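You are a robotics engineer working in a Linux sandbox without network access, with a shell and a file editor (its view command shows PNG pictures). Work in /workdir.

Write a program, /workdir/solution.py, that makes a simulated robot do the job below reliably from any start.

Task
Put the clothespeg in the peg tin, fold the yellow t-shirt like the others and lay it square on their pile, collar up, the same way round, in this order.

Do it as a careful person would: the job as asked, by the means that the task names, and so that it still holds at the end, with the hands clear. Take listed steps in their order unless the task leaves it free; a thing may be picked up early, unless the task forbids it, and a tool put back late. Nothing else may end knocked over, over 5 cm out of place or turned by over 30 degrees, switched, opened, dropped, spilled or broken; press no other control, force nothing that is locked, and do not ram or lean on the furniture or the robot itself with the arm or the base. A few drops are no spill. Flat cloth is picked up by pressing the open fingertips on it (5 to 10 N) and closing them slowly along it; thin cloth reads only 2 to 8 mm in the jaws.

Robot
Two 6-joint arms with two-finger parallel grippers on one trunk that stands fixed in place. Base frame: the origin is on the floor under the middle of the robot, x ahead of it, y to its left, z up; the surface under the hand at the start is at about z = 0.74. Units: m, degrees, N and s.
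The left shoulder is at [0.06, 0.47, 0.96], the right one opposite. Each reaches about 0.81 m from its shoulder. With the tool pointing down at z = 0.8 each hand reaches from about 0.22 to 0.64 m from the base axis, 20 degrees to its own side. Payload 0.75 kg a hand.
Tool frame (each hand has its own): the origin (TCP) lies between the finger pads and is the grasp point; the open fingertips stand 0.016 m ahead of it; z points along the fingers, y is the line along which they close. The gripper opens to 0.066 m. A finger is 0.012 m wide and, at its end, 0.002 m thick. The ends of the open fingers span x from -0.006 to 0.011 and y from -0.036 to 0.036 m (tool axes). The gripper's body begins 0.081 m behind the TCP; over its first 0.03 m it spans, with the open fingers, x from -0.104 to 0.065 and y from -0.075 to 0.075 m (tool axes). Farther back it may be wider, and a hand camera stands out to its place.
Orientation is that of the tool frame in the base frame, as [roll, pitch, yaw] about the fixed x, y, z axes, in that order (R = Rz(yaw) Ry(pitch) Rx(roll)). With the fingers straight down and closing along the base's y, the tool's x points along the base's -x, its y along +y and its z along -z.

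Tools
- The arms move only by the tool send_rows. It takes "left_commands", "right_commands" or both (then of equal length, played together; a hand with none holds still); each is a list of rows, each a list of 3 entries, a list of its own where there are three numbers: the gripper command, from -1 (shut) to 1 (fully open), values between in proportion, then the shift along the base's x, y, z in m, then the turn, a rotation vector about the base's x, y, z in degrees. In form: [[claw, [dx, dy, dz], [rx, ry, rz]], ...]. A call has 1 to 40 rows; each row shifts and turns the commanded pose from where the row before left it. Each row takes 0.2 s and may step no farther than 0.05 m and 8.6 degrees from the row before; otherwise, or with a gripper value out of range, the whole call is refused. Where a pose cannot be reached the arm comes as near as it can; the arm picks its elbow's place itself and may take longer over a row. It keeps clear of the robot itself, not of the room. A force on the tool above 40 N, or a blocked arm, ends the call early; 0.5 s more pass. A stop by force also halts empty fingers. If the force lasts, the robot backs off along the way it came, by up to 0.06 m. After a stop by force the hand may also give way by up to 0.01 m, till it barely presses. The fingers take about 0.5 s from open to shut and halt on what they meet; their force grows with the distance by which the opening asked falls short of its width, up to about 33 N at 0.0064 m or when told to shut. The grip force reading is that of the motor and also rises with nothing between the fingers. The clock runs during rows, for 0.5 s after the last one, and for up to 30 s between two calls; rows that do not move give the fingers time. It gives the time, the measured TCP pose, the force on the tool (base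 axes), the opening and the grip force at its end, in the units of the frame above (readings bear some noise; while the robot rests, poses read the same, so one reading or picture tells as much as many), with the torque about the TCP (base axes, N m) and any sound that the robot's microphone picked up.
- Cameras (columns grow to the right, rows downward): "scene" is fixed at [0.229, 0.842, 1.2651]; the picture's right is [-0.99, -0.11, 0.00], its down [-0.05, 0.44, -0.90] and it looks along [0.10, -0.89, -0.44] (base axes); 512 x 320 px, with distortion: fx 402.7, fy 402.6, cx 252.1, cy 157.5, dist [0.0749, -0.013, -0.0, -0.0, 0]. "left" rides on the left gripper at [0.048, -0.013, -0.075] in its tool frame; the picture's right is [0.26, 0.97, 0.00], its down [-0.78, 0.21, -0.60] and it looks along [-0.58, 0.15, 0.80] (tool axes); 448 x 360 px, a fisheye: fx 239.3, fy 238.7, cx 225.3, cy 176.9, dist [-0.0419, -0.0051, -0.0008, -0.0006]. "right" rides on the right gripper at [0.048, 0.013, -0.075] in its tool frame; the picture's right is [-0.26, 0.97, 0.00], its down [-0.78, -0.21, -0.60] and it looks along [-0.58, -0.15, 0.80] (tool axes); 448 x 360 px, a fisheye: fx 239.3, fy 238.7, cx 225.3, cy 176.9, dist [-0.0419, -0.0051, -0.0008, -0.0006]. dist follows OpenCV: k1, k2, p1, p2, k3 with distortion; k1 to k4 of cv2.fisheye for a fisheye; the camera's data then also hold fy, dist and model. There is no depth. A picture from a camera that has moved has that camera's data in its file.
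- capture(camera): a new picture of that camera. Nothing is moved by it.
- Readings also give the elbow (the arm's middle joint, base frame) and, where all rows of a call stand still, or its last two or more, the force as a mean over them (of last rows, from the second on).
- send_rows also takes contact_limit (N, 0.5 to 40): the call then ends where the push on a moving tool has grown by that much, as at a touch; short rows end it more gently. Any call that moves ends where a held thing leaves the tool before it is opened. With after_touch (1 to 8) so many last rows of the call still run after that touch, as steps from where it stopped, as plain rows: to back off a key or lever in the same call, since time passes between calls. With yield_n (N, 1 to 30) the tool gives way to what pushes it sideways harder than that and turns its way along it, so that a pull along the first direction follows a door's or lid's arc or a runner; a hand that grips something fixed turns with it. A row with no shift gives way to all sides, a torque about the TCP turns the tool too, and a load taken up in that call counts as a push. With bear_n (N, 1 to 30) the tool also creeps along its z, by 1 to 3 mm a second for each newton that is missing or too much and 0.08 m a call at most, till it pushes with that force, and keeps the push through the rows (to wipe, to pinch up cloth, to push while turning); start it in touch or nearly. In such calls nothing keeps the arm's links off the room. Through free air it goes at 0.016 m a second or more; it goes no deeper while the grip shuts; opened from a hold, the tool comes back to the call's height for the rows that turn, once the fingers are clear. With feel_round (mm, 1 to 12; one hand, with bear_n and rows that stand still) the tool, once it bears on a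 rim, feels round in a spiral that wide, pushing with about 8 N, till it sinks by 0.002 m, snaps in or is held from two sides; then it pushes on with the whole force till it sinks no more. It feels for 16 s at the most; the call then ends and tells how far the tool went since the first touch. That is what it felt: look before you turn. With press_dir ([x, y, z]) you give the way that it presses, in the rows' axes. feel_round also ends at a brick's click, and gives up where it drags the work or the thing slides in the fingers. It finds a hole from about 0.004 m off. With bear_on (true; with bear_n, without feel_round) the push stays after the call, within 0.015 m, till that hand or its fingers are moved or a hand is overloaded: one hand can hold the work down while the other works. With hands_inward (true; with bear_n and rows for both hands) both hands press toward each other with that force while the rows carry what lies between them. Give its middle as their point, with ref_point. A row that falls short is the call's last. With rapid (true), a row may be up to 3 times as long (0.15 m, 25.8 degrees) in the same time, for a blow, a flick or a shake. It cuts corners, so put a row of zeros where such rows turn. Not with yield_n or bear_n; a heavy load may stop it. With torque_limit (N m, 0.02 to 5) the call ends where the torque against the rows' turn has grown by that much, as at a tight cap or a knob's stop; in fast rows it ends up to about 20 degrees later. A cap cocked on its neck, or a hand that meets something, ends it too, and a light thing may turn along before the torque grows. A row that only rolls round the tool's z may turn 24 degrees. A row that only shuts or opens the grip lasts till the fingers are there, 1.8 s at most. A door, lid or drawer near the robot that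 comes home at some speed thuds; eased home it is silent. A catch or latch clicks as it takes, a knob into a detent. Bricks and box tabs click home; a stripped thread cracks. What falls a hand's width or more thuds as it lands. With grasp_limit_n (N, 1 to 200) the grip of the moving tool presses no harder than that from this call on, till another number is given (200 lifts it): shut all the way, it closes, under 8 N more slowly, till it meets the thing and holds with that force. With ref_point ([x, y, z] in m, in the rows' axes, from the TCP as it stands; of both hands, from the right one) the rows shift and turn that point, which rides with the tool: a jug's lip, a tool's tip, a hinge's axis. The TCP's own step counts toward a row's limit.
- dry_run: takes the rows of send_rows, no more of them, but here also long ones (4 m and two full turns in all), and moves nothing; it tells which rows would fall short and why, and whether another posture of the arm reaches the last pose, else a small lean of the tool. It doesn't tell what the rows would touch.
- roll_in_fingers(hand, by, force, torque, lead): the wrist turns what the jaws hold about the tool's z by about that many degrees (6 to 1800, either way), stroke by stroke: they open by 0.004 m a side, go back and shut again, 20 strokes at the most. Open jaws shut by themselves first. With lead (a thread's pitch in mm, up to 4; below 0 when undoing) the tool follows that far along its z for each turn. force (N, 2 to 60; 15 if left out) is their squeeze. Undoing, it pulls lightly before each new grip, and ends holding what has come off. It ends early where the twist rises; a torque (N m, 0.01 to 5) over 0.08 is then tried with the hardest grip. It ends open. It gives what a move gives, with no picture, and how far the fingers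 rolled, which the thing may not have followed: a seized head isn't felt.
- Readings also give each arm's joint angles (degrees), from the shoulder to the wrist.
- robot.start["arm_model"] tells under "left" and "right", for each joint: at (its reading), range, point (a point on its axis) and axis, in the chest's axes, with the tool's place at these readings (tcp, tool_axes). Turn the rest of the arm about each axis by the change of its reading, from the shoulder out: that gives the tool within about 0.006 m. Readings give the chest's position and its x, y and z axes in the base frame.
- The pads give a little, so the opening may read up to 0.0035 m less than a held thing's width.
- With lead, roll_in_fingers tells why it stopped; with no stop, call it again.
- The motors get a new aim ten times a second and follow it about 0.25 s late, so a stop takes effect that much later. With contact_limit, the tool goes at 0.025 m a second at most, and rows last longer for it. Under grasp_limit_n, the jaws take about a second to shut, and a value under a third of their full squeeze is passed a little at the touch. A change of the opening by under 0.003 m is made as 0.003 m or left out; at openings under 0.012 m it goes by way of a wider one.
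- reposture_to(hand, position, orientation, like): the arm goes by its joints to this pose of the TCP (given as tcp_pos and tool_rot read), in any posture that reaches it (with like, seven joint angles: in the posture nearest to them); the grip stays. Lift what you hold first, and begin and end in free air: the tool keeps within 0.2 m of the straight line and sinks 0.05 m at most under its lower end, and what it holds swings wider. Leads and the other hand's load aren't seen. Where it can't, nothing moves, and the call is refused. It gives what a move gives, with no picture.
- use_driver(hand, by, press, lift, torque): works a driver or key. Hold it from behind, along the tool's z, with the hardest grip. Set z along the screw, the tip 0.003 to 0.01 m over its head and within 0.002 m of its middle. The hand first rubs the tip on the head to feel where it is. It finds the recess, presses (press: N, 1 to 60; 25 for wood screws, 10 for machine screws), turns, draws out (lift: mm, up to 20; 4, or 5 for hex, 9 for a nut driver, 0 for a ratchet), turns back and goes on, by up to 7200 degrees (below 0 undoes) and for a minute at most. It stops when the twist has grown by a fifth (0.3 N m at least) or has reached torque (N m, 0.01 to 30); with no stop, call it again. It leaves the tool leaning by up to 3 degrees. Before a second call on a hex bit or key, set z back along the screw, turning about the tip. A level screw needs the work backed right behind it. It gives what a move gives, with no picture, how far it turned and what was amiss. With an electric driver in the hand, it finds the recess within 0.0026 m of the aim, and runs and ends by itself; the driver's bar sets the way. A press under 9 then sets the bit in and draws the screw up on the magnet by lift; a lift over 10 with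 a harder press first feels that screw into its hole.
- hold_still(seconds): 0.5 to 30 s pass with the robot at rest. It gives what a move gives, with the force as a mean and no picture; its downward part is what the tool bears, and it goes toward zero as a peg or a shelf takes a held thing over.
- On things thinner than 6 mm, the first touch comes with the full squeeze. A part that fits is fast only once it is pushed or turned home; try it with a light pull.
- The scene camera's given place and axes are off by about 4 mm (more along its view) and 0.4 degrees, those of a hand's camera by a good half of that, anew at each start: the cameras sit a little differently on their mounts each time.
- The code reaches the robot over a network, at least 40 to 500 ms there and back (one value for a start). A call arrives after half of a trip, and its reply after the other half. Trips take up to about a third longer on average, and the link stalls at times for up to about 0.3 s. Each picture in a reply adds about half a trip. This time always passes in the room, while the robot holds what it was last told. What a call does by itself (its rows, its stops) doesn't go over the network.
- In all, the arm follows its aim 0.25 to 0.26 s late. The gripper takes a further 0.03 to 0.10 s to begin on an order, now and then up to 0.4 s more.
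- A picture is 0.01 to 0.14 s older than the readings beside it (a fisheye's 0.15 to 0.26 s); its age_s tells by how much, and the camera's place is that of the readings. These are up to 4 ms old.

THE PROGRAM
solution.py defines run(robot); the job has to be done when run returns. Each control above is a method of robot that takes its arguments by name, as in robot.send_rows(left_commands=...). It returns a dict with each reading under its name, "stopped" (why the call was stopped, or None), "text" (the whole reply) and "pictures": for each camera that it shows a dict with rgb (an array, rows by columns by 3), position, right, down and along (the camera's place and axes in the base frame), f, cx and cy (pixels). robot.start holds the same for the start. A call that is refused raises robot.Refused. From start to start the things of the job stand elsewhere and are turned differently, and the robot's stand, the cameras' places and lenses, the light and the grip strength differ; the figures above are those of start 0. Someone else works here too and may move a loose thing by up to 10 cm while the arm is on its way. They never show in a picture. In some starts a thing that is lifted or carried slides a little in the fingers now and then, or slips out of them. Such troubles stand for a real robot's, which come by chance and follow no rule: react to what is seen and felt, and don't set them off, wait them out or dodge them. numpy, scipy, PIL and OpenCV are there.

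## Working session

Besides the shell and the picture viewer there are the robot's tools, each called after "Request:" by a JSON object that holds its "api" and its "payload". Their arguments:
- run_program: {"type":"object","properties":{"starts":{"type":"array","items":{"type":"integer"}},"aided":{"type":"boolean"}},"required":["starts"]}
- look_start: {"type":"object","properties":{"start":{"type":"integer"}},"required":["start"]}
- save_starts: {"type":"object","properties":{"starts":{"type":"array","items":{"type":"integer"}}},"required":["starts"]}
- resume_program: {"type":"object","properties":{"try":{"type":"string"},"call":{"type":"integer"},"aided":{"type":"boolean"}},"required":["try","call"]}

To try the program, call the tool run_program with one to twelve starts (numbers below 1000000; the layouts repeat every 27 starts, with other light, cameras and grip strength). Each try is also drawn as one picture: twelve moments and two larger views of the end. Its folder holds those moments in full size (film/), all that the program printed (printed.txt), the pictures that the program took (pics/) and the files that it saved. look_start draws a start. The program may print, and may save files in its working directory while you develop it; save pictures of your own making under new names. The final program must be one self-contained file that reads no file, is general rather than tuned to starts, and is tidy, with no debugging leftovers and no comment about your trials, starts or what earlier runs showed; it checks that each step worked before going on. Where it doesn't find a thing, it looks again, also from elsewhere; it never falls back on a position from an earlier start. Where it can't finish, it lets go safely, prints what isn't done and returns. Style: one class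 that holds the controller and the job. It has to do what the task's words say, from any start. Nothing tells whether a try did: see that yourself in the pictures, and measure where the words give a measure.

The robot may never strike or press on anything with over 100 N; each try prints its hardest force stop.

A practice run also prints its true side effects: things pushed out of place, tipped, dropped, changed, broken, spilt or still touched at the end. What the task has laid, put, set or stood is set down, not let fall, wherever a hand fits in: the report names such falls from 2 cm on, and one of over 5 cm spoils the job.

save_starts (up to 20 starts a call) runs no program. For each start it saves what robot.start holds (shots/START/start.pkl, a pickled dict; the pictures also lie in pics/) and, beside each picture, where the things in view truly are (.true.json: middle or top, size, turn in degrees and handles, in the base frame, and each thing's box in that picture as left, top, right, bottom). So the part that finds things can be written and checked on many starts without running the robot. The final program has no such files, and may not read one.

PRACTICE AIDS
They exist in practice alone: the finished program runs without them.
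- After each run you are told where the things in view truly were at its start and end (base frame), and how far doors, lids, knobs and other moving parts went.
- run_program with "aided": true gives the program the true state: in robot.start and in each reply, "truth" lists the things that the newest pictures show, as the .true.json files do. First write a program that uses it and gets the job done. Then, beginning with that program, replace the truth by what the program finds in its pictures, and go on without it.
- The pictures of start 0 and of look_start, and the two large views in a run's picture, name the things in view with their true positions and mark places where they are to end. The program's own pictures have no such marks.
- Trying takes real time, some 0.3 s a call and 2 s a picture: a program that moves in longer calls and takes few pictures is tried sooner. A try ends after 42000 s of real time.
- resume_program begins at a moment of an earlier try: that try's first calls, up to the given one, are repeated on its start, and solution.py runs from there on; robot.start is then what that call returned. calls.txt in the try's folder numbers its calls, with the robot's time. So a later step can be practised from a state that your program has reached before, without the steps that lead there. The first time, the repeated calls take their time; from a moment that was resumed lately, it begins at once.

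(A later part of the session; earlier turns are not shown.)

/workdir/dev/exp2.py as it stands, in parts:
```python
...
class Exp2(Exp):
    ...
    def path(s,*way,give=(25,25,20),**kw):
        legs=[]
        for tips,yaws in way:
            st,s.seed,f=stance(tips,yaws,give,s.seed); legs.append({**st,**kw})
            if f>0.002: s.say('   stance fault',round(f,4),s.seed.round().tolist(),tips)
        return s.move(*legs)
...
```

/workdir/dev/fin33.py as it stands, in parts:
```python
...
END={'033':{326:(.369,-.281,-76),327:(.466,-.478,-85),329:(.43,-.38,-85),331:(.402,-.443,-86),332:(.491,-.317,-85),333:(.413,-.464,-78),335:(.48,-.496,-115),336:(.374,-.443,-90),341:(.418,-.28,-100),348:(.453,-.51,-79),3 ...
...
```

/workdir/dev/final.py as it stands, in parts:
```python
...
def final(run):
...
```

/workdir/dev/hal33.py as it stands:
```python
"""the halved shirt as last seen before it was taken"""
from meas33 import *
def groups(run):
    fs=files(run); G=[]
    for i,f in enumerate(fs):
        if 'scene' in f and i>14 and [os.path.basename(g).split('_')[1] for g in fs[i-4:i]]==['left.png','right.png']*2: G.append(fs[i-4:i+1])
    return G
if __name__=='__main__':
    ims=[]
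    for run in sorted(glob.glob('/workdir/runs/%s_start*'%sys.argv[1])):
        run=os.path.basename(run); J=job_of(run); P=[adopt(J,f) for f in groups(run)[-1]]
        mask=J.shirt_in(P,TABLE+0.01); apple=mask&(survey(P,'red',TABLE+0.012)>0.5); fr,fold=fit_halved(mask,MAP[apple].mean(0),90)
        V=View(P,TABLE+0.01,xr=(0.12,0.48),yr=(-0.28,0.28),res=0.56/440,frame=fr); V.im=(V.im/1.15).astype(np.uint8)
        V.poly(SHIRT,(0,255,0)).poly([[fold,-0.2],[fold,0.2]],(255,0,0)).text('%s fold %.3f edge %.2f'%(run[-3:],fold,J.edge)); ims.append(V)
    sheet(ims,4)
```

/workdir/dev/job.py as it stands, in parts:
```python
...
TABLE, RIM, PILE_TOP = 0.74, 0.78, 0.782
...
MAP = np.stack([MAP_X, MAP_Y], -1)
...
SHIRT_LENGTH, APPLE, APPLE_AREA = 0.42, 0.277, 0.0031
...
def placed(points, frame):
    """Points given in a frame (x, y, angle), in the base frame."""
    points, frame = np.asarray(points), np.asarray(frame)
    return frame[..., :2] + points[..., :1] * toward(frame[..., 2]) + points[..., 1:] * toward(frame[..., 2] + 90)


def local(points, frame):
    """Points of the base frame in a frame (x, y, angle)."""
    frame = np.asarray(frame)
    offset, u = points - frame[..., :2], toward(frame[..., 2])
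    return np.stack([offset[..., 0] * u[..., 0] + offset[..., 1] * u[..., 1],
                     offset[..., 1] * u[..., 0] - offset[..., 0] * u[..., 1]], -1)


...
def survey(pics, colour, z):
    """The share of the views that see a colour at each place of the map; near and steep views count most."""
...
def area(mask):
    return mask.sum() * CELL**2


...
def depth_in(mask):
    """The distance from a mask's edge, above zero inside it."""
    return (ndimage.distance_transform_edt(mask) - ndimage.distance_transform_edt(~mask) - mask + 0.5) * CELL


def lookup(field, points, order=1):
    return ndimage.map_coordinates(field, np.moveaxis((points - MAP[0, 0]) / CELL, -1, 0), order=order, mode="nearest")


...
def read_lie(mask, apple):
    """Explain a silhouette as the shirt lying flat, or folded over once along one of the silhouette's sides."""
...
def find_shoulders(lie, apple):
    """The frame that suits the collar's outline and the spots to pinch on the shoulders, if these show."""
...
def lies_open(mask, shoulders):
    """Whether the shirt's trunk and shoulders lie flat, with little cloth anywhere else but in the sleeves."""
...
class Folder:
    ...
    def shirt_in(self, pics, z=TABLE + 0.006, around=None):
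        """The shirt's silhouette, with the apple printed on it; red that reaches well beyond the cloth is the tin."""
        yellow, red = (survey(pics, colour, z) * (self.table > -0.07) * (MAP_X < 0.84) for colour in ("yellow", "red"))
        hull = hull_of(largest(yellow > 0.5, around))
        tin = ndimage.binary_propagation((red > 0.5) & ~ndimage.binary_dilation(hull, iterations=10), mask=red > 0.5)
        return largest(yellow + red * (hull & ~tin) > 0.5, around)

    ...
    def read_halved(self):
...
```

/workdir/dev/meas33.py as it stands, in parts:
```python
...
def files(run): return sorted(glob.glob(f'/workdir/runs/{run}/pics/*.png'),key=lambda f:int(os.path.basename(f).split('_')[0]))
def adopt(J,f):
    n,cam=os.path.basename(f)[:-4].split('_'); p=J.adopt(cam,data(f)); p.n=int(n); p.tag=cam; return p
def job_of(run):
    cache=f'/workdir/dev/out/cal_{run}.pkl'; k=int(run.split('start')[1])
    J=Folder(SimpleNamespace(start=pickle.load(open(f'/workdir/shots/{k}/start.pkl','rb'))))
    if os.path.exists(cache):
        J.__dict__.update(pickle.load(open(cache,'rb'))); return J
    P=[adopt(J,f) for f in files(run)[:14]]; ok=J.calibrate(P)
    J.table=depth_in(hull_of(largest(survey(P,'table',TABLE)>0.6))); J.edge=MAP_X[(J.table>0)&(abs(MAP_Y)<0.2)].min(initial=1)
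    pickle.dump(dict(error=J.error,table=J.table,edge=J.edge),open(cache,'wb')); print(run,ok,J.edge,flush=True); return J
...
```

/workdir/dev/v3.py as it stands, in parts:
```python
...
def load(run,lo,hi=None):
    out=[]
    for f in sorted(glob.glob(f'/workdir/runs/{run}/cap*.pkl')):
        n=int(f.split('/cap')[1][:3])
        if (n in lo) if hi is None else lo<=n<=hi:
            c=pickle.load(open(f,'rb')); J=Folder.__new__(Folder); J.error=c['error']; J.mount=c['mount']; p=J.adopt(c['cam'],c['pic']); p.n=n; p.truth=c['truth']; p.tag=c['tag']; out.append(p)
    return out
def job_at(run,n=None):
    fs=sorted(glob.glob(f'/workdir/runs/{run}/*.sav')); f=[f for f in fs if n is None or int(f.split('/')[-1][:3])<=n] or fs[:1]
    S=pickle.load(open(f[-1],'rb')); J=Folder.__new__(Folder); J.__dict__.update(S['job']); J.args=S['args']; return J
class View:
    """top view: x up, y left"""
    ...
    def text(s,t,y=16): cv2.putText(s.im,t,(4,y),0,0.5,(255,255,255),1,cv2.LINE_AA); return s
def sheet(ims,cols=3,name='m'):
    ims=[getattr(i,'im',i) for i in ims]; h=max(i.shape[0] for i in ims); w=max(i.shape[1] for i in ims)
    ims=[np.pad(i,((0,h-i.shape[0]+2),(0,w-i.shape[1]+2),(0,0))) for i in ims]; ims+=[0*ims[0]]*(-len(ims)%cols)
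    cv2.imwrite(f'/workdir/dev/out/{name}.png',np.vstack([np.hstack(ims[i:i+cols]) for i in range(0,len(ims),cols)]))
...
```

View /workdir/dev/out/m.png

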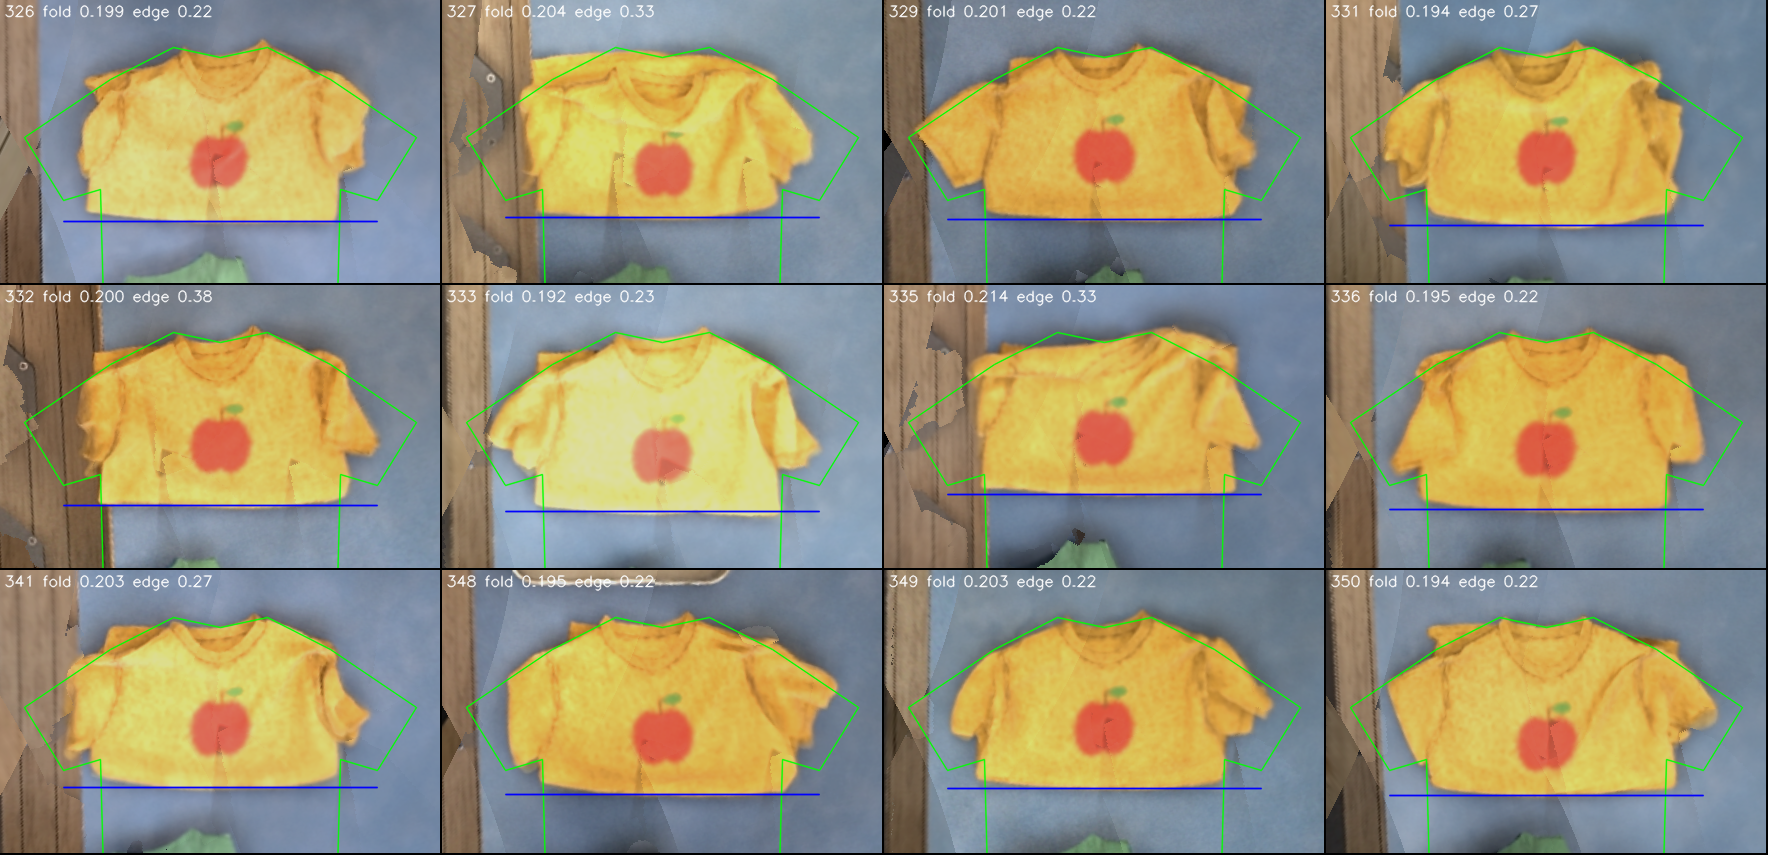

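View /workdir/dev/out/e1.png

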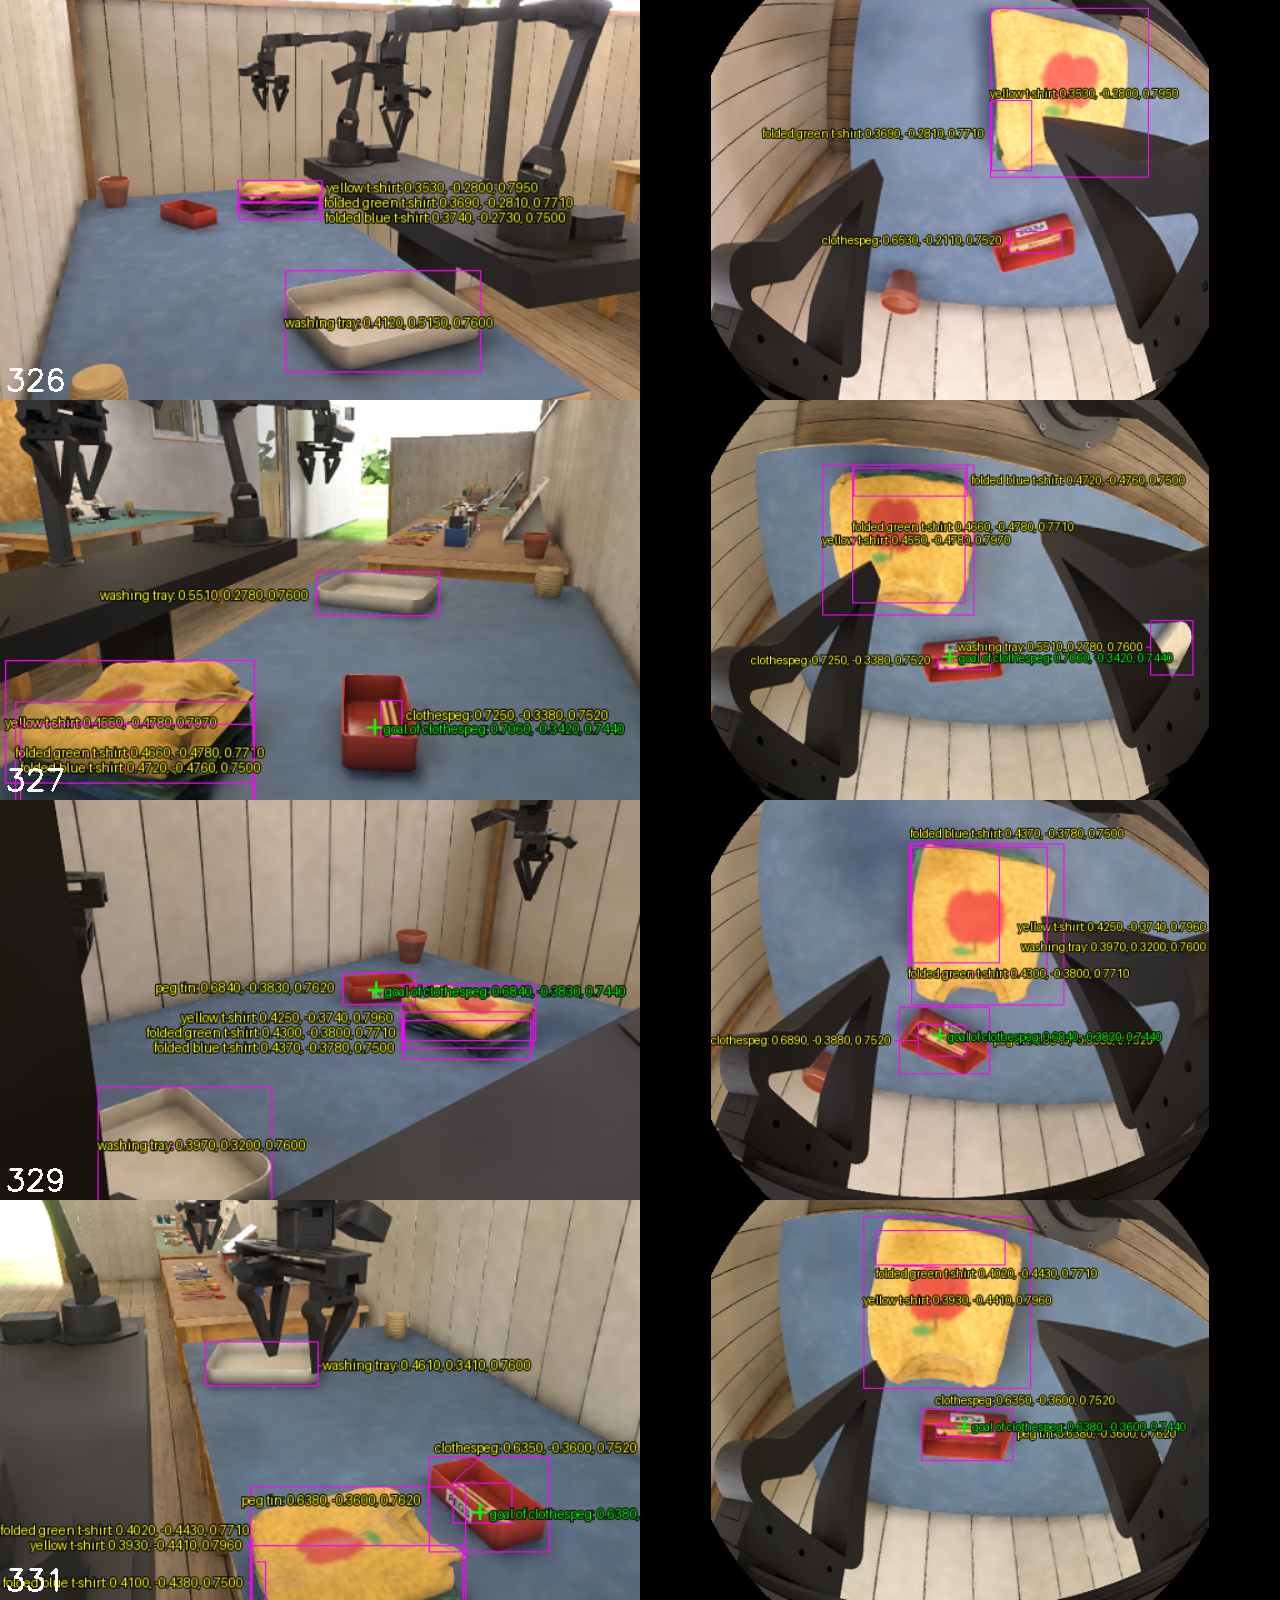

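```bash
cd /workdir/dev; cat > seq33.py <<'E'
from hal33 import *
ims=[]
for k in sys.argv[2:]:
    run='%s_start%s'%(sys.argv[1],k); J=job_of(run)
    for g in groups(run)[-5:]:
        P=[adopt(J,f) for f in g]; V=View(P,TABLE+0.008,xr=(0.22,0.82),yr=(-0.24,0.36),res=0.6/355); V.im=(V.im/1.15).astype(np.uint8); V.text('%s %d'%(k,P[0].n)); ims.append(V)
sheet(ims,5)
E
python seq33.py 033 327 335 332
```

```text
(no output)
```

View /workdir/dev/out/m.png

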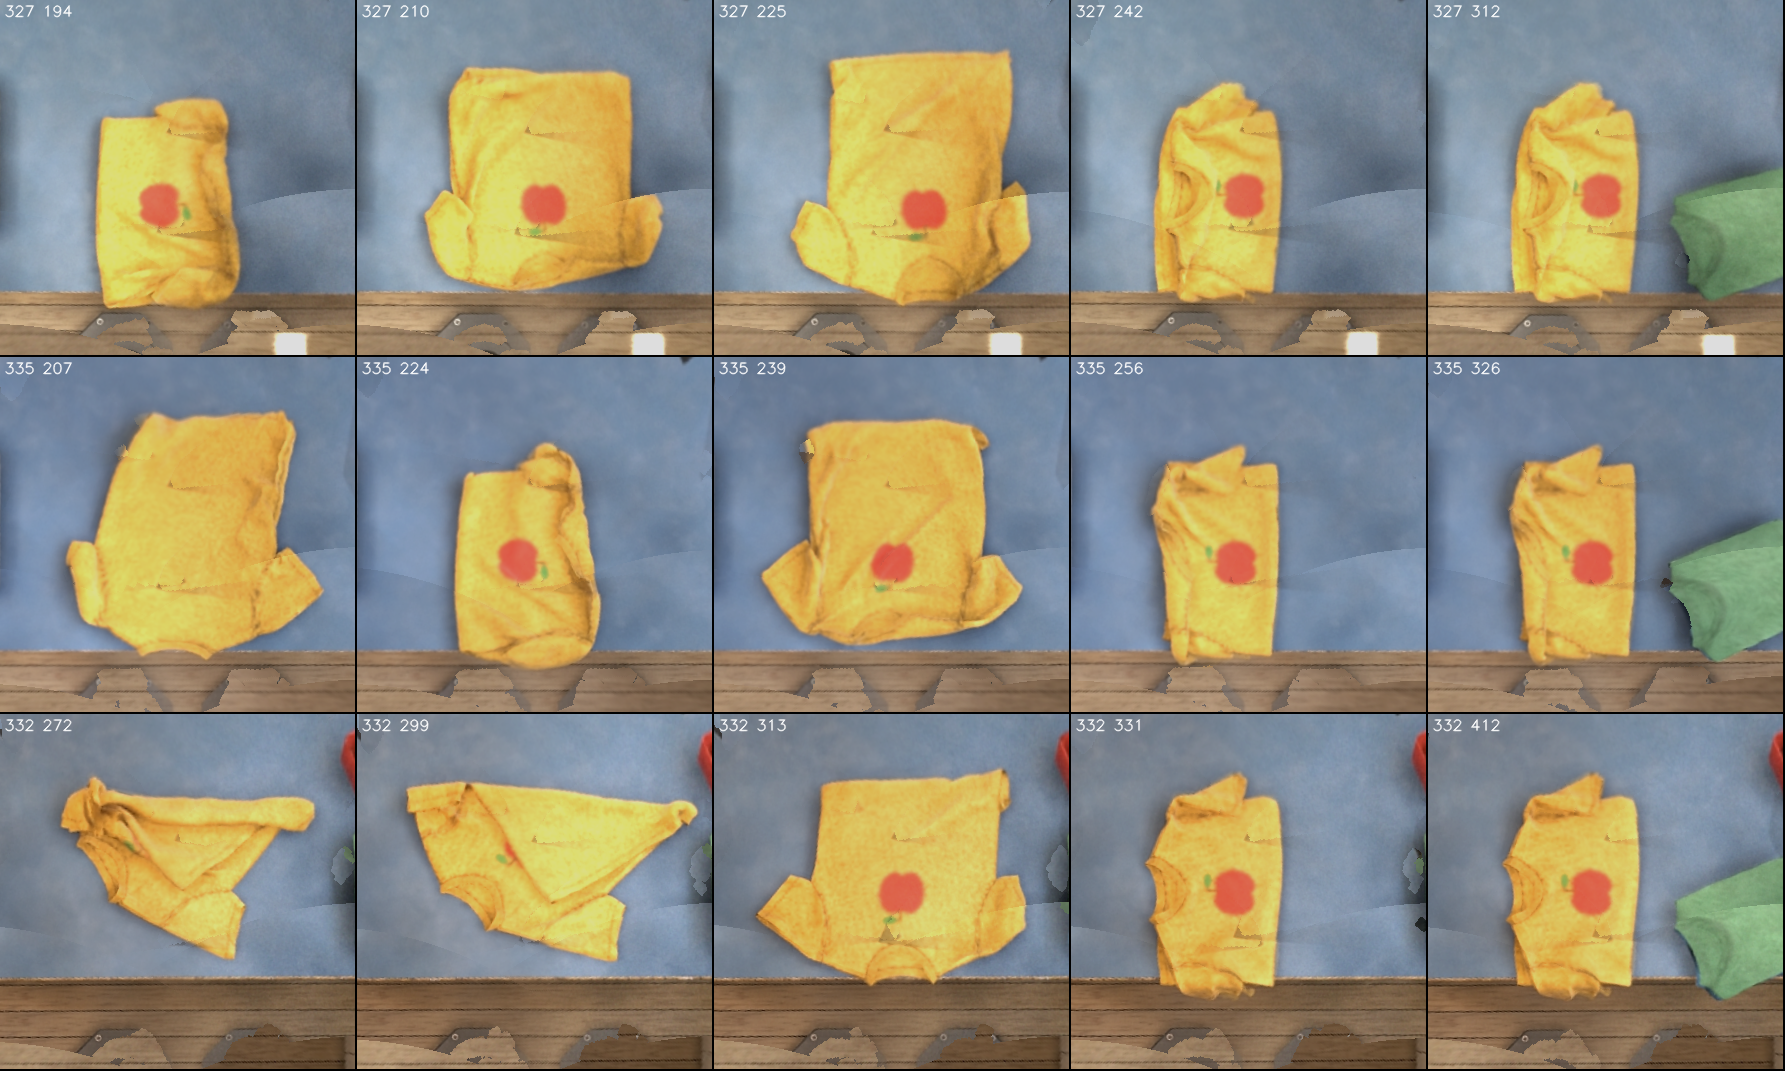

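```bash
cd /workdir/dev; cat final.py | head -30; echo ----; cat t_next.py; echo ----; cat t_turn.py; echo ----; cat steps.py; ls out | grep -v png | head -40; ls ../runs | cut -c1-3 | uniq -c | tail -8
```

```text
"""close views of the bundle on the pile"""
from v3 import *
import re
def groups(run):
    G=[]
    for f in sorted([f for t in ('verify*','advance.finish.','finish.find_pile.') for f in glob.glob(f'/workdir/runs/{run}/cap*{t}pkl')],key=lambda f:int(re.search(r'cap(\d+)',f)[1])):
        n=int(re.search(r'cap(\d+)',f)[1])
        if G and n-G[-1][-1]<=2: G[-1].append(n)
        else: G.append([n])
    return G
def final(run):
    ims=[]
    for ns in groups(run):
        P=load(run,ns); T=P[-1].truth
        if T: g=T['folded green t-shirt']; y=T['yellow t-shirt']; fr=np.r_[g['centre'][:2],g['yaw']+90]
        else: J=job_at(run,ns[0]); fr=J.things['pile'].frame; y={}
        V=View(P,PILE_TOP+0.018,xr=(-0.15,0.15),yr=(-0.15,0.15),res=0.3/330,frame=fr)
        V.im=(V.im/1.15).astype(np.uint8)
        V.poly(np.array([[1,1],[1,-1],[-1,-1],[-1,1]])*[0.1145,0.0945],(0,255,0))
        m=largest(survey(P,'yellow',PILE_TOP+0.015)>0.5); Q=local(MAP[m],fr); lo,hi=np.percentile(Q,[0.2,99.8],0)+[[-0.002],[0.002]]
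        V.text('%s %d top %.3f'%(run,ns[0],y.get('top_z',0))).text('%.0f %.0f | %.0f %.0f fill %.2f'%(lo[0]*1e3,hi[0]*1e3,lo[1]*1e3,hi[1]*1e3,area(m)/np.prod(hi-lo)),324)
        if y:
            for c in y['corners']: V.dot(local(np.array(c[:2]),fr),(255,0,0),2)
            V.dot(local(np.array(y['neck'][:2]),fr),(0,0,0),2)
            print(run,ns[0],'corners',np.c_[(local(np.array(y['corners'])[:,:2],fr)*1000).round(),np.array(y['corners'])[:,2]*1000].astype(int).tolist(),'neck',(local(np.array(y['neck'][:2]),fr)*1000).round(),'centre',(local(np.array(y['centre'][:2]),fr)*1000).round())
        ims+=[V]
    return ims
if __name__=='__main__':
    sheet([i for r in sys.argv[1:] for i in final(r)],4)
----
from lies import *
class Got(Exception): pass
ims=[]
for run in sys.argv[2:]:
    log=open(f'/workdir/runs/{run}/log.txt').read().split('\n')
    G=groups(run); out=[]
    for ns in G[1:]:
        nxt=[l for l in log if l.startswith('#') and l.split()[0][1:].isdigit() and ns[-1]<int(l.split()[0][1:])<ns[-1]+6]
        was=nxt[0].split()[1] if nxt else ''
        J=job_at(run,ns[0]); J.last_step=None; J.openings=0
        P=load(run,ns); m=J.shirt_in(P); ap=m&(survey(P,'red',TABLE+0.006)>0.5)
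        step,hold=J.next_step(m,ap)
        out.append('%d %s<-%s'%(ns[0],step.__name__,was.split('.')[0]))
        if step==J.reopen and hold.plain:
            V=View(P,z=TABLE+0.006,xr=(0.25,0.8),yr=(-0.28,0.4),res=0.0026).text('%s %d'%(run[9:],ns[0])); V.poly(lying_at(dense(SHIRT,0.02),hold.frame,hold.crease))
            J.move=lambda *a:None
            def pinch(spots,*a): V.dot(list(spots.values())[0],(255,0,255),5)
            J.pinch=pinch; J.take_end(hold)
            for i,c in enumerate(P[-1].truth['yellow t-shirt']['own_corners']): V.dot(c,(255,0,0) if i<2 else (0,0,255),2)
            ims.append(V)
    print(run,*out,sep=' | ',flush=True)
sheet(ims,6,sys.argv[1])
----
from t_push import *
import job
for k,E in ((26,.22),(20,.26),(20,.28),(20,.30),(3,.328),(8,.372),(8,.384)):
    J,r=make(k); J.edge=E; J.table=depth_in(painted(np.array([[E,-0.76],[0.95,-0.76],[0.95,0.63],[E,0.63]]))); print(k,'edge',E)
    fr=np.r_[0.355+hinge(E-0.295)+0.378,0.05,180]
    hold=J.handiest_hold([placed([[0.378,-0.127],[0.378,0.127]],fr)],0)
    oh=J.handiest_hold
    def hh(*a):
        h=oh(*a); notes(r,'turn; swapped %s %s'%(np.round(a[0],3).tolist(),h and round(h.cost,1))); return h
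    J.handiest_hold=hh
    J.look_down=lambda:J.move(J.parked(*SIDE))
    for rim in (-0.005,-0.025,-0.05):
        J.shirt_in=lambda p:(MAP_Y>rim)&(MAP_Y<0.25)
        try: J.turn_over(hold); notes(r,'lay')
        except RuntimeError as e: print('   FAIL',e)
        J.move(J.parked(*SIDE)); r.notes=[]
----
import sys,re
for run in sys.argv[1:]:
    print('==',run); last=''
    for l in open(f'/workdir/runs/{run}/log.txt'):
        m=re.match(r'#(\d+) .*?\[([\d.]+) s',l)
        if m: last='#%s t=%.0f'%(m[1],float(m[2]))
        s=l.strip()
        if re.match(r'> (advance)',s): print(); print(last,end=' ')
        elif re.match(r'> (lift_heap|take_end|open_out|lay_flat|turn_over|halve|fetch_pile|drape|lay_aside|take_halved|make_room|grasp_peg|verify|spread|regain)',s): print(s.split()[1]+(s.split()[-1][:-1] if s.startswith('> halve') else ''),end=' ')
        elif s.startswith('> push'): print('p',end='')
        elif s.startswith('> trail'): print('t',end=' ')
        elif s.startswith('read_lie'): print('ov'+re.search(r'overlap=([\d.]+)',s)[1][:4],end=' ')
        elif s.startswith('find_shoulders None'): print('noSh',end=' ')
        elif s.startswith('lies_open'): print('open='+s.split()[1][0],end=' ')
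        elif s.startswith('= handiest_hold None'): print('noHold',end=' ')
        elif s.startswith('!'):
            if s.split(' ',2)[2]!=globals().get('e') or last!=globals().get('el'): print('[%s %s %s]'%(last.split()[0],s.split()[1],s.split(' ',2)[2][:42]),end=' ')
            e=s.split(' ',2)[2]; el=last
    print('\nend',last)
007_start22.ba
007_start4.ba
a.txt
b.txt
cal_033_start326.pkl
cal_033_start327.pkl
cal_033_start329.pkl
cal_033_start331.pkl
cal_033_start332.pkl
cal_033_start333.pkl
cal_033_start335.pkl
cal_033_start336.pkl
cal_033_start341.pkl
cal_033_start348.pkl
cal_033_start349.pkl
cal_033_start350.pkl
cols.pkl
job_030.py
job_033.py
job_old.py
n1.txt
n2.txt
p1.txt
p2.txt
part1_v2.py
part1_v3.py
part2_v2.py
part2_v3.py
part3_v2.py
part3_v3.py
tp.txt
tpl.txt
truth.txt
turn0.txt
turn20.txt
turn22.txt
turn26.txt
turn3.txt
turn8.txt
     10 026
      2 027
      2 028
     12 029
     12 030
     12 031
     12 032
     12 033
```

```bash
cd /workdir/dev; cat lies.py | head -20; cat > cache.py <<'E'
"""masks of every look_down of batches 029-033"""
import hal33,lies
from meas33 import *
from multiprocessing import Pool
def one(run):
    out=[]
    try:
        if run[:3]>='033': J=job_of(run); G=[(None,g) for g in hal33.groups(run)]
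        else: G=[(ns,None) for ns in lies.groups(run)]
        for ns,g in G:
            if g is None: J=job_at(run,ns[0]); P=load(run,ns)
            else: P=[adopt(J,f) for f in g]
            if getattr(J,'table',None) is None or len(P)>6: continue
            m=J.shirt_in(P); ap=m&(survey(P,'red',TABLE+0.006)>0.5); m2=J.shirt_in(P,TABLE+0.01); ap2=m2&(survey(P,'red',TABLE+0.012)>0.5)
            V=View(P,TABLE+0.008,xr=(0.22,0.82),yr=(-0.24,0.36),res=0.002)
            out.append(dict(run=run,n=P[0].n,tag=P[0].tag,edge=J.edge,m=m,ap=ap,m2=m2,ap2=ap2,im=(V.im/1.15).astype(np.uint8)))
    except Exception as e: print(run,repr(e))
    return out
if __name__=='__main__':
    runs=[os.path.basename(r) for b in ('030','031','032','033') for r in sorted(glob.glob('/workdir/runs/%s_start*'%b))]
    with Pool(2) as p: R=[o for r in p.map(one,runs,1) for o in r]
    pickle.dump(R,open('out/downs.pkl','wb')); print(len(R))
E
export OMP_NUM_THREADS=1 OPENBLAS_NUM_THREADS=1; time python cache.py
```

```text
"""top views of every look_down with the reading"""
from v3 import *
import re
def groups(run):
    G=[]
    for f in sorted(glob.glob(f'/workdir/runs/{run}/cap*.pkl')):
        m=re.match(r'cap(\d+)_([a-z]+)_(.*)\.pkl',f.split('/')[-1]); n,tag=int(m[1]),m[3]
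        if tag=='advance':
            if G and n-G[-1][-1]<=2: G[-1].append(n)
            else: G.append([n])
    return G
def show(run,which=None,res=0.0021):
    out=[]; G=groups(run); J=job_at(run,G[0][0])
    for ns in (G[1:] if which is None else [g for g in G if any(abs(g[0]-w)<=3 for w in which)]):
        P=load(run,ns); t=P[-1].truth.get('yellow t-shirt',{}); m=J.shirt_in(P); ap=m&(survey(P,'red',TABLE+0.006)>0.5); lie=read_lie(m,ap); sh=find_shoulders(lie,ap)
        V=View(P,z=TABLE+0.006,xr=(0.22,0.82),yr=(-0.28,0.42),res=res).text('%s %d %.2f ov%.2f'%(run[4:],ns[0],t.get('lies_open',0),lie.plain))
        V.poly(lying_at(dense(SHIRT,0.02),lie.frame,lie.crease),(0,0,255))
        for i,c in enumerate(t.get('own_corners',[])): V.dot(c,(255,0,0) if i<2 else (0,0,255),2)
        if 'neck' in t: V.dot(t['neck'],(0,0,0),2)
        if sh:
419
real	4m12.645s
user	7m44.369s
sys	0m7.436s
```

```bash
cd /workdir/dev; cat > feat.py <<'E'
from v3 import *
from multiprocessing import Pool
def one(r):
    m,ap=r['m'],r['ap']
    if area(m)<0.02: return None
    try:
        lie=read_lie(m,ap); sh=lie.plain and find_shoulders(lie,ap)
        return dict(plain=lie.plain,frame=lie.frame,crease=lie.crease,sh=sh and dict(frame=sh.frame,spots=sh.spots),open=bool(sh) and lies_open(m,sh),up=area(ap)>0.3*APPLE_AREA)
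    except Exception as e: return None
if __name__=='__main__':
    R=pickle.load(open('out/downs.pkl','rb'))
    with Pool(2) as p: F=p.map(one,R,4)
    for r,f in zip(R,F): r['f']=f
    pickle.dump(R,open('out/downs.pkl','wb'))
    print(sum(1 for f in F if f and f['sh']),sum(1 for f in F if f and f['open'] and f['up']))
E
export OMP_NUM_THREADS=1 OPENBLAS_NUM_THREADS=1; time python feat.py; ls ../runs/030_start216 | grep cap | sed 's/cap[0-9]*_//' | sort | uniq -c
```

```text
202 49
      6 left_advance.pkl
      2 left_advance.take_off.pkl
      2 left_finish.read_halved.pkl
      4 left_make_room.shift_tray.pkl
      4 left_shift_tray.pkl
      1 left_stow_peg.grasp_peg.pkl
      2 left_stow_peg.pkl
      2 left_take_halved.read_halved.pkl
      2 left_take_off.open_out.pkl
      5 left_take_stock.pkl
      2 right_advance.finish.pkl
      6 right_advance.pkl
      6 right_fetch_pile.find_pile.pkl
      2 right_finish.find_pile.pkl
      2 right_finish.read_halved.pkl
      2 right_make_room.find_pile.pkl
     12 right_return_pile.find_pile.pkl
      1 right_stow_peg.grasp_peg.pkl
      8 right_stow_peg.pkl
      2 right_take_halved.read_halved.pkl
      2 right_take_off.open_out.pkl
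      5 right_take_stock.pkl
      3 scene_advance.pkl
      1 scene_finish.read_halved.pkl
      1 scene_stow_peg.pkl
      1 scene_take_halved.read_halved.pkl
      1 scene_take_stock.pkl
real	3m57.037s
user	7m24.180s
sys	0m18.763s
```

```bash
cd /workdir/dev; cat > col.py <<'E'
from v3 import *
R=pickle.load(open('out/downs.pkl','rb'))
def profile(mask,frame,across):
    """how far along the cloth reaches at these places across"""
    d=depth_in(mask); al=np.arange(0.3,0.47,0.001); out=[]
    for a in across:
        v=lookup(d,placed(np.c_[al,0*al+a],frame)); i=np.flatnonzero(v>0); out.append(al[i[-1]] if len(i) else 0.3)
    return np.array(out)
def notch(mask,frame):
    a=np.arange(-0.08,0.081,0.004); p=profile(mask,frame,a)
    peaks=min(p[a<-0.03].max(),p[a>0.03].max()),max(p[a<-0.03].max(),p[a>0.03].max())
    return np.mean(peaks)-p[abs(a)<0.021].mean(), np.mean(peaks)
def crop(r,frame):
    G=np.stack(np.meshgrid(np.arange(0.46,0.2,-0.002),np.arange(0.17,-0.17,-0.002),indexing='ij'),-1); P=placed(G,frame)
    return cv2.remap(r['im'],np.float32((0.36-P[...,1])/0.002),np.float32((0.82-P[...,0])/0.002),cv2.INTER_LINEAR)
if __name__=='__main__':
    L=[]
    for r in R:
        f=r['f']
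        if f and f['sh'] and f['up'] and f['open']:
            fr=f['sh']['frame']; n,top=notch(r['m'],fr); ap=local(MAP[r['ap']].mean(0),fr)
            im=crop(r,fr); cv2.putText(im,'%s %d'%(r['run'][1:3]+'_'+r['run'][9:],r['n']),(2,112),0,0.4,(0,0,0),1,cv2.LINE_AA); cv2.putText(im,'n%.0f a%.0f %.0f'%(n*1e3,(top-ap[0])*1e3,ap[1]*1e3),(2,126),0,0.45,(0,0,0),1,cv2.LINE_AA)
            L.append((n,im))
    L.sort(key=lambda l:l[0]); sheet([l[1] for l in L],9)
E
python col.py
```

```text
(no output)
```

View /workdir/dev/out/m.png

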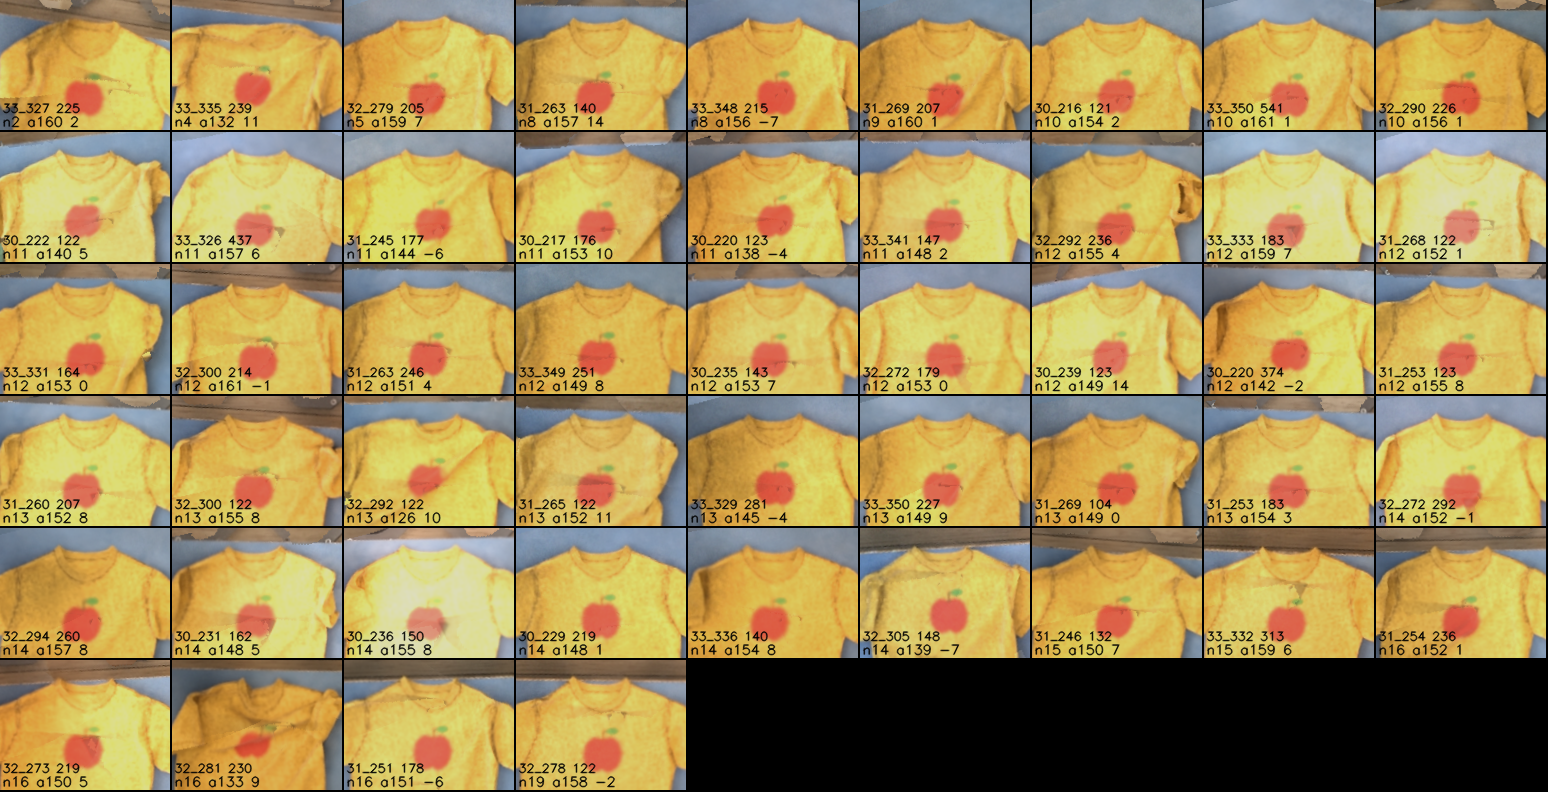

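```bash
cd /workdir/dev; cat > col2.py <<'E'
from col import *
import hal33,meas33,final,re
from fin33 import END
END['030']={216:(.416,-.325,-93),217:(.44,-.419,-107),220:(.406,-.427,-90),222:(.408,-.251,-77),229:(.377,-.398,-87),230:(.422,-.443,-85),231:(.422,-.332,-78),235:(.448,-.347,-69),236:(.435,-.228,-79),237:(.415,-.401,-100),238:(.403,-.247,-87),239:(.419,-.438,-101)}
H=[];B=[]
for run in [os.path.basename(r) for b in ('030','031','032') for r in sorted(glob.glob('/workdir/runs/%s_start*'%b))]:
    G=[]
    for f in sorted(glob.glob(f'/workdir/runs/{run}/cap*read_halved.pkl')):
        n=int(re.search(r'cap(\d+)',f)[1])
        if G and n-G[-1][-1]<=2 and len(G[-1])<5: G[-1].append(n)
        else: G.append([n])
    for ns in G:
        J=job_at(run,ns[0]); P=load(run,ns); m=J.shirt_in(P,TABLE+0.01); ap=m&(survey(P,'red',TABLE+0.012)>0.5)
        H.append(dict(run=run,n=ns[0],m2=m,ap2=ap,im=(View(P,TABLE+0.01,xr=(0.22,0.82),yr=(-0.24,0.36),res=0.002).im/1.15).astype(np.uint8)))
    for ns in final.groups(run):
        J=job_at(run,ns[0]); P=load(run,ns); T=P[-1].truth
        if T and 'folded green t-shirt' in T: g=T['folded green t-shirt']; fr=np.r_[g['centre'][:2],g['yaw']+90]
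        elif run[:3]=='030' and ns==final.groups(run)[-1]: x,y,a=END['030'][int(run[9:])]; fr=np.r_[x,y,a+90]
        else: continue
        B.append((run,ns[0],J,P,fr))
for k,(x,y,a) in END['033'].items():
    run='033_start%d'%k; J=meas33.job_of(run); P=[meas33.adopt(J,f) for f in [f for f in meas33.files(run) if 'right' in f][-2:]]; B.append((run,P[0].n,J,P,np.r_[x,y,a+90]))
    H+=[r for r in R if r['run']==run][-2:]
O=[]
for run,n,J,P,fr in B:
    m=J.shirt_in(P,PILE_TOP+0.015,fr[:2]); ap=m&(survey(P,'red',PILE_TOP+0.028)>0.5)
    O.append(dict(run=run,n=n,m=m,ap=ap,fr=fr,im=(View(P,PILE_TOP+0.018,xr=(-0.15,0.15),yr=(-0.13,0.13),res=0.0018,frame=fr).im/1.15).astype(np.uint8)))
pickle.dump((H,O),open('out/ho.pkl','wb')); print(len(H),len(O))
E
time python col2.py
cat > turns.py <<'E'
from col import *
ims=[]
for i,r in enumerate(R):
    if r['run'][:3]=='033' and area(r['ap'])>0.6*APPLE_AREA and 0.035<area(r['m'])<0.085:
        c=MAP[r['m']].mean(0); e=np.ptp(MAP[r['m']],axis=0)
        nxt=R[i+1] if i+1<len(R) else None
        if e[0]>e[1] and nxt and nxt['run']==r['run'] and area(nxt['m'])>0.09 and not R[i-1]['f']['up'] and R[i-1]['f']['sh']:
            for q in (R[i-1],r,nxt):
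                im=q['im'].copy(); cv2.putText(im,'%s %d e%.2f'%(q['run'][9:],q['n'],q['edge']),(2,14),0,0.5,(255,255,255),1,cv2.LINE_AA); ims.append(im)
sheet(ims,6); print(len(ims))
E
python turns.py
```

```text
6Traceback (most recent call last):
  File "/workdir/dev/col2.py", line 6, in <module>
    for run in [os.path.basename(r) for b in ('030','031','032') for r in sorted(glob.glob('/workdir/runs/%s_start*'%b))]:
                ^^
NameError: name 'os' is not defined. Did you forget to import 'os'?

real	0m0.767s
user	0m0.696s
sys	0m0.219s
```

View /workdir/dev/out/m.png

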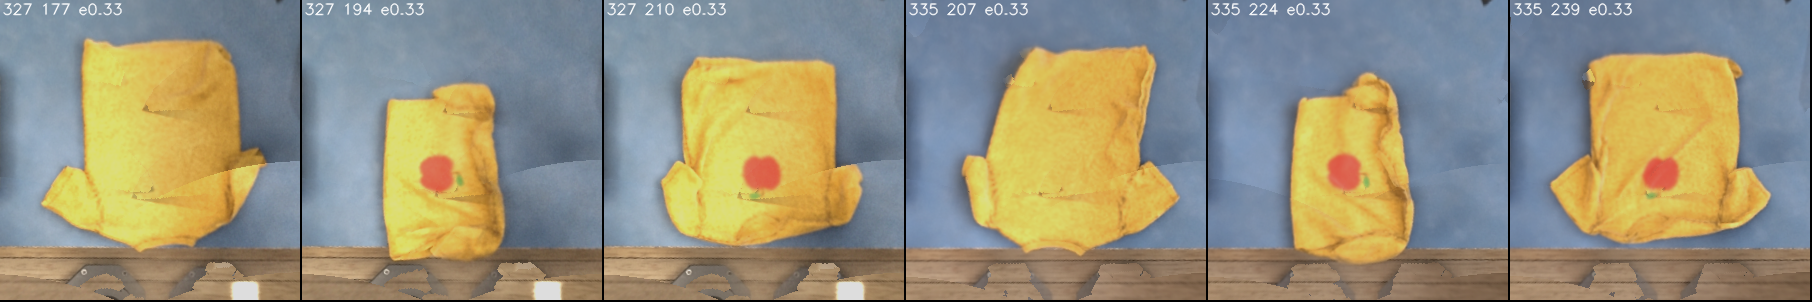

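```bash
cd /workdir/dev; sed -i 's/^import hal33,meas33,final,re/import hal33,meas33,final,re,os/' col2.py; (python col2.py > out/col2.txt 2>&1 &) ; cat > allseq.py <<'E'
from col import *
rows=[]
for run in sorted({r['run'] for r in R if r['run'][:3]==sys.argv[1]}):
    Q=[r for r in R if r['run']==run][1:-1]
    ims=[]
    for q in Q[-15:]:
        im=cv2.resize(q['im'],(120,120),interpolation=cv2.INTER_AREA); cv2.putText(im,'%s %d'%(run[9:],q['n']),(2,10),0,0.35,(255,255,255),1,cv2.LINE_AA); ims.append(im)
    rows+=ims+[0*ims[0]]*(15-len(ims))
sheet(rows,15)
E
python allseq.py 033
```

```text
(no output)
```

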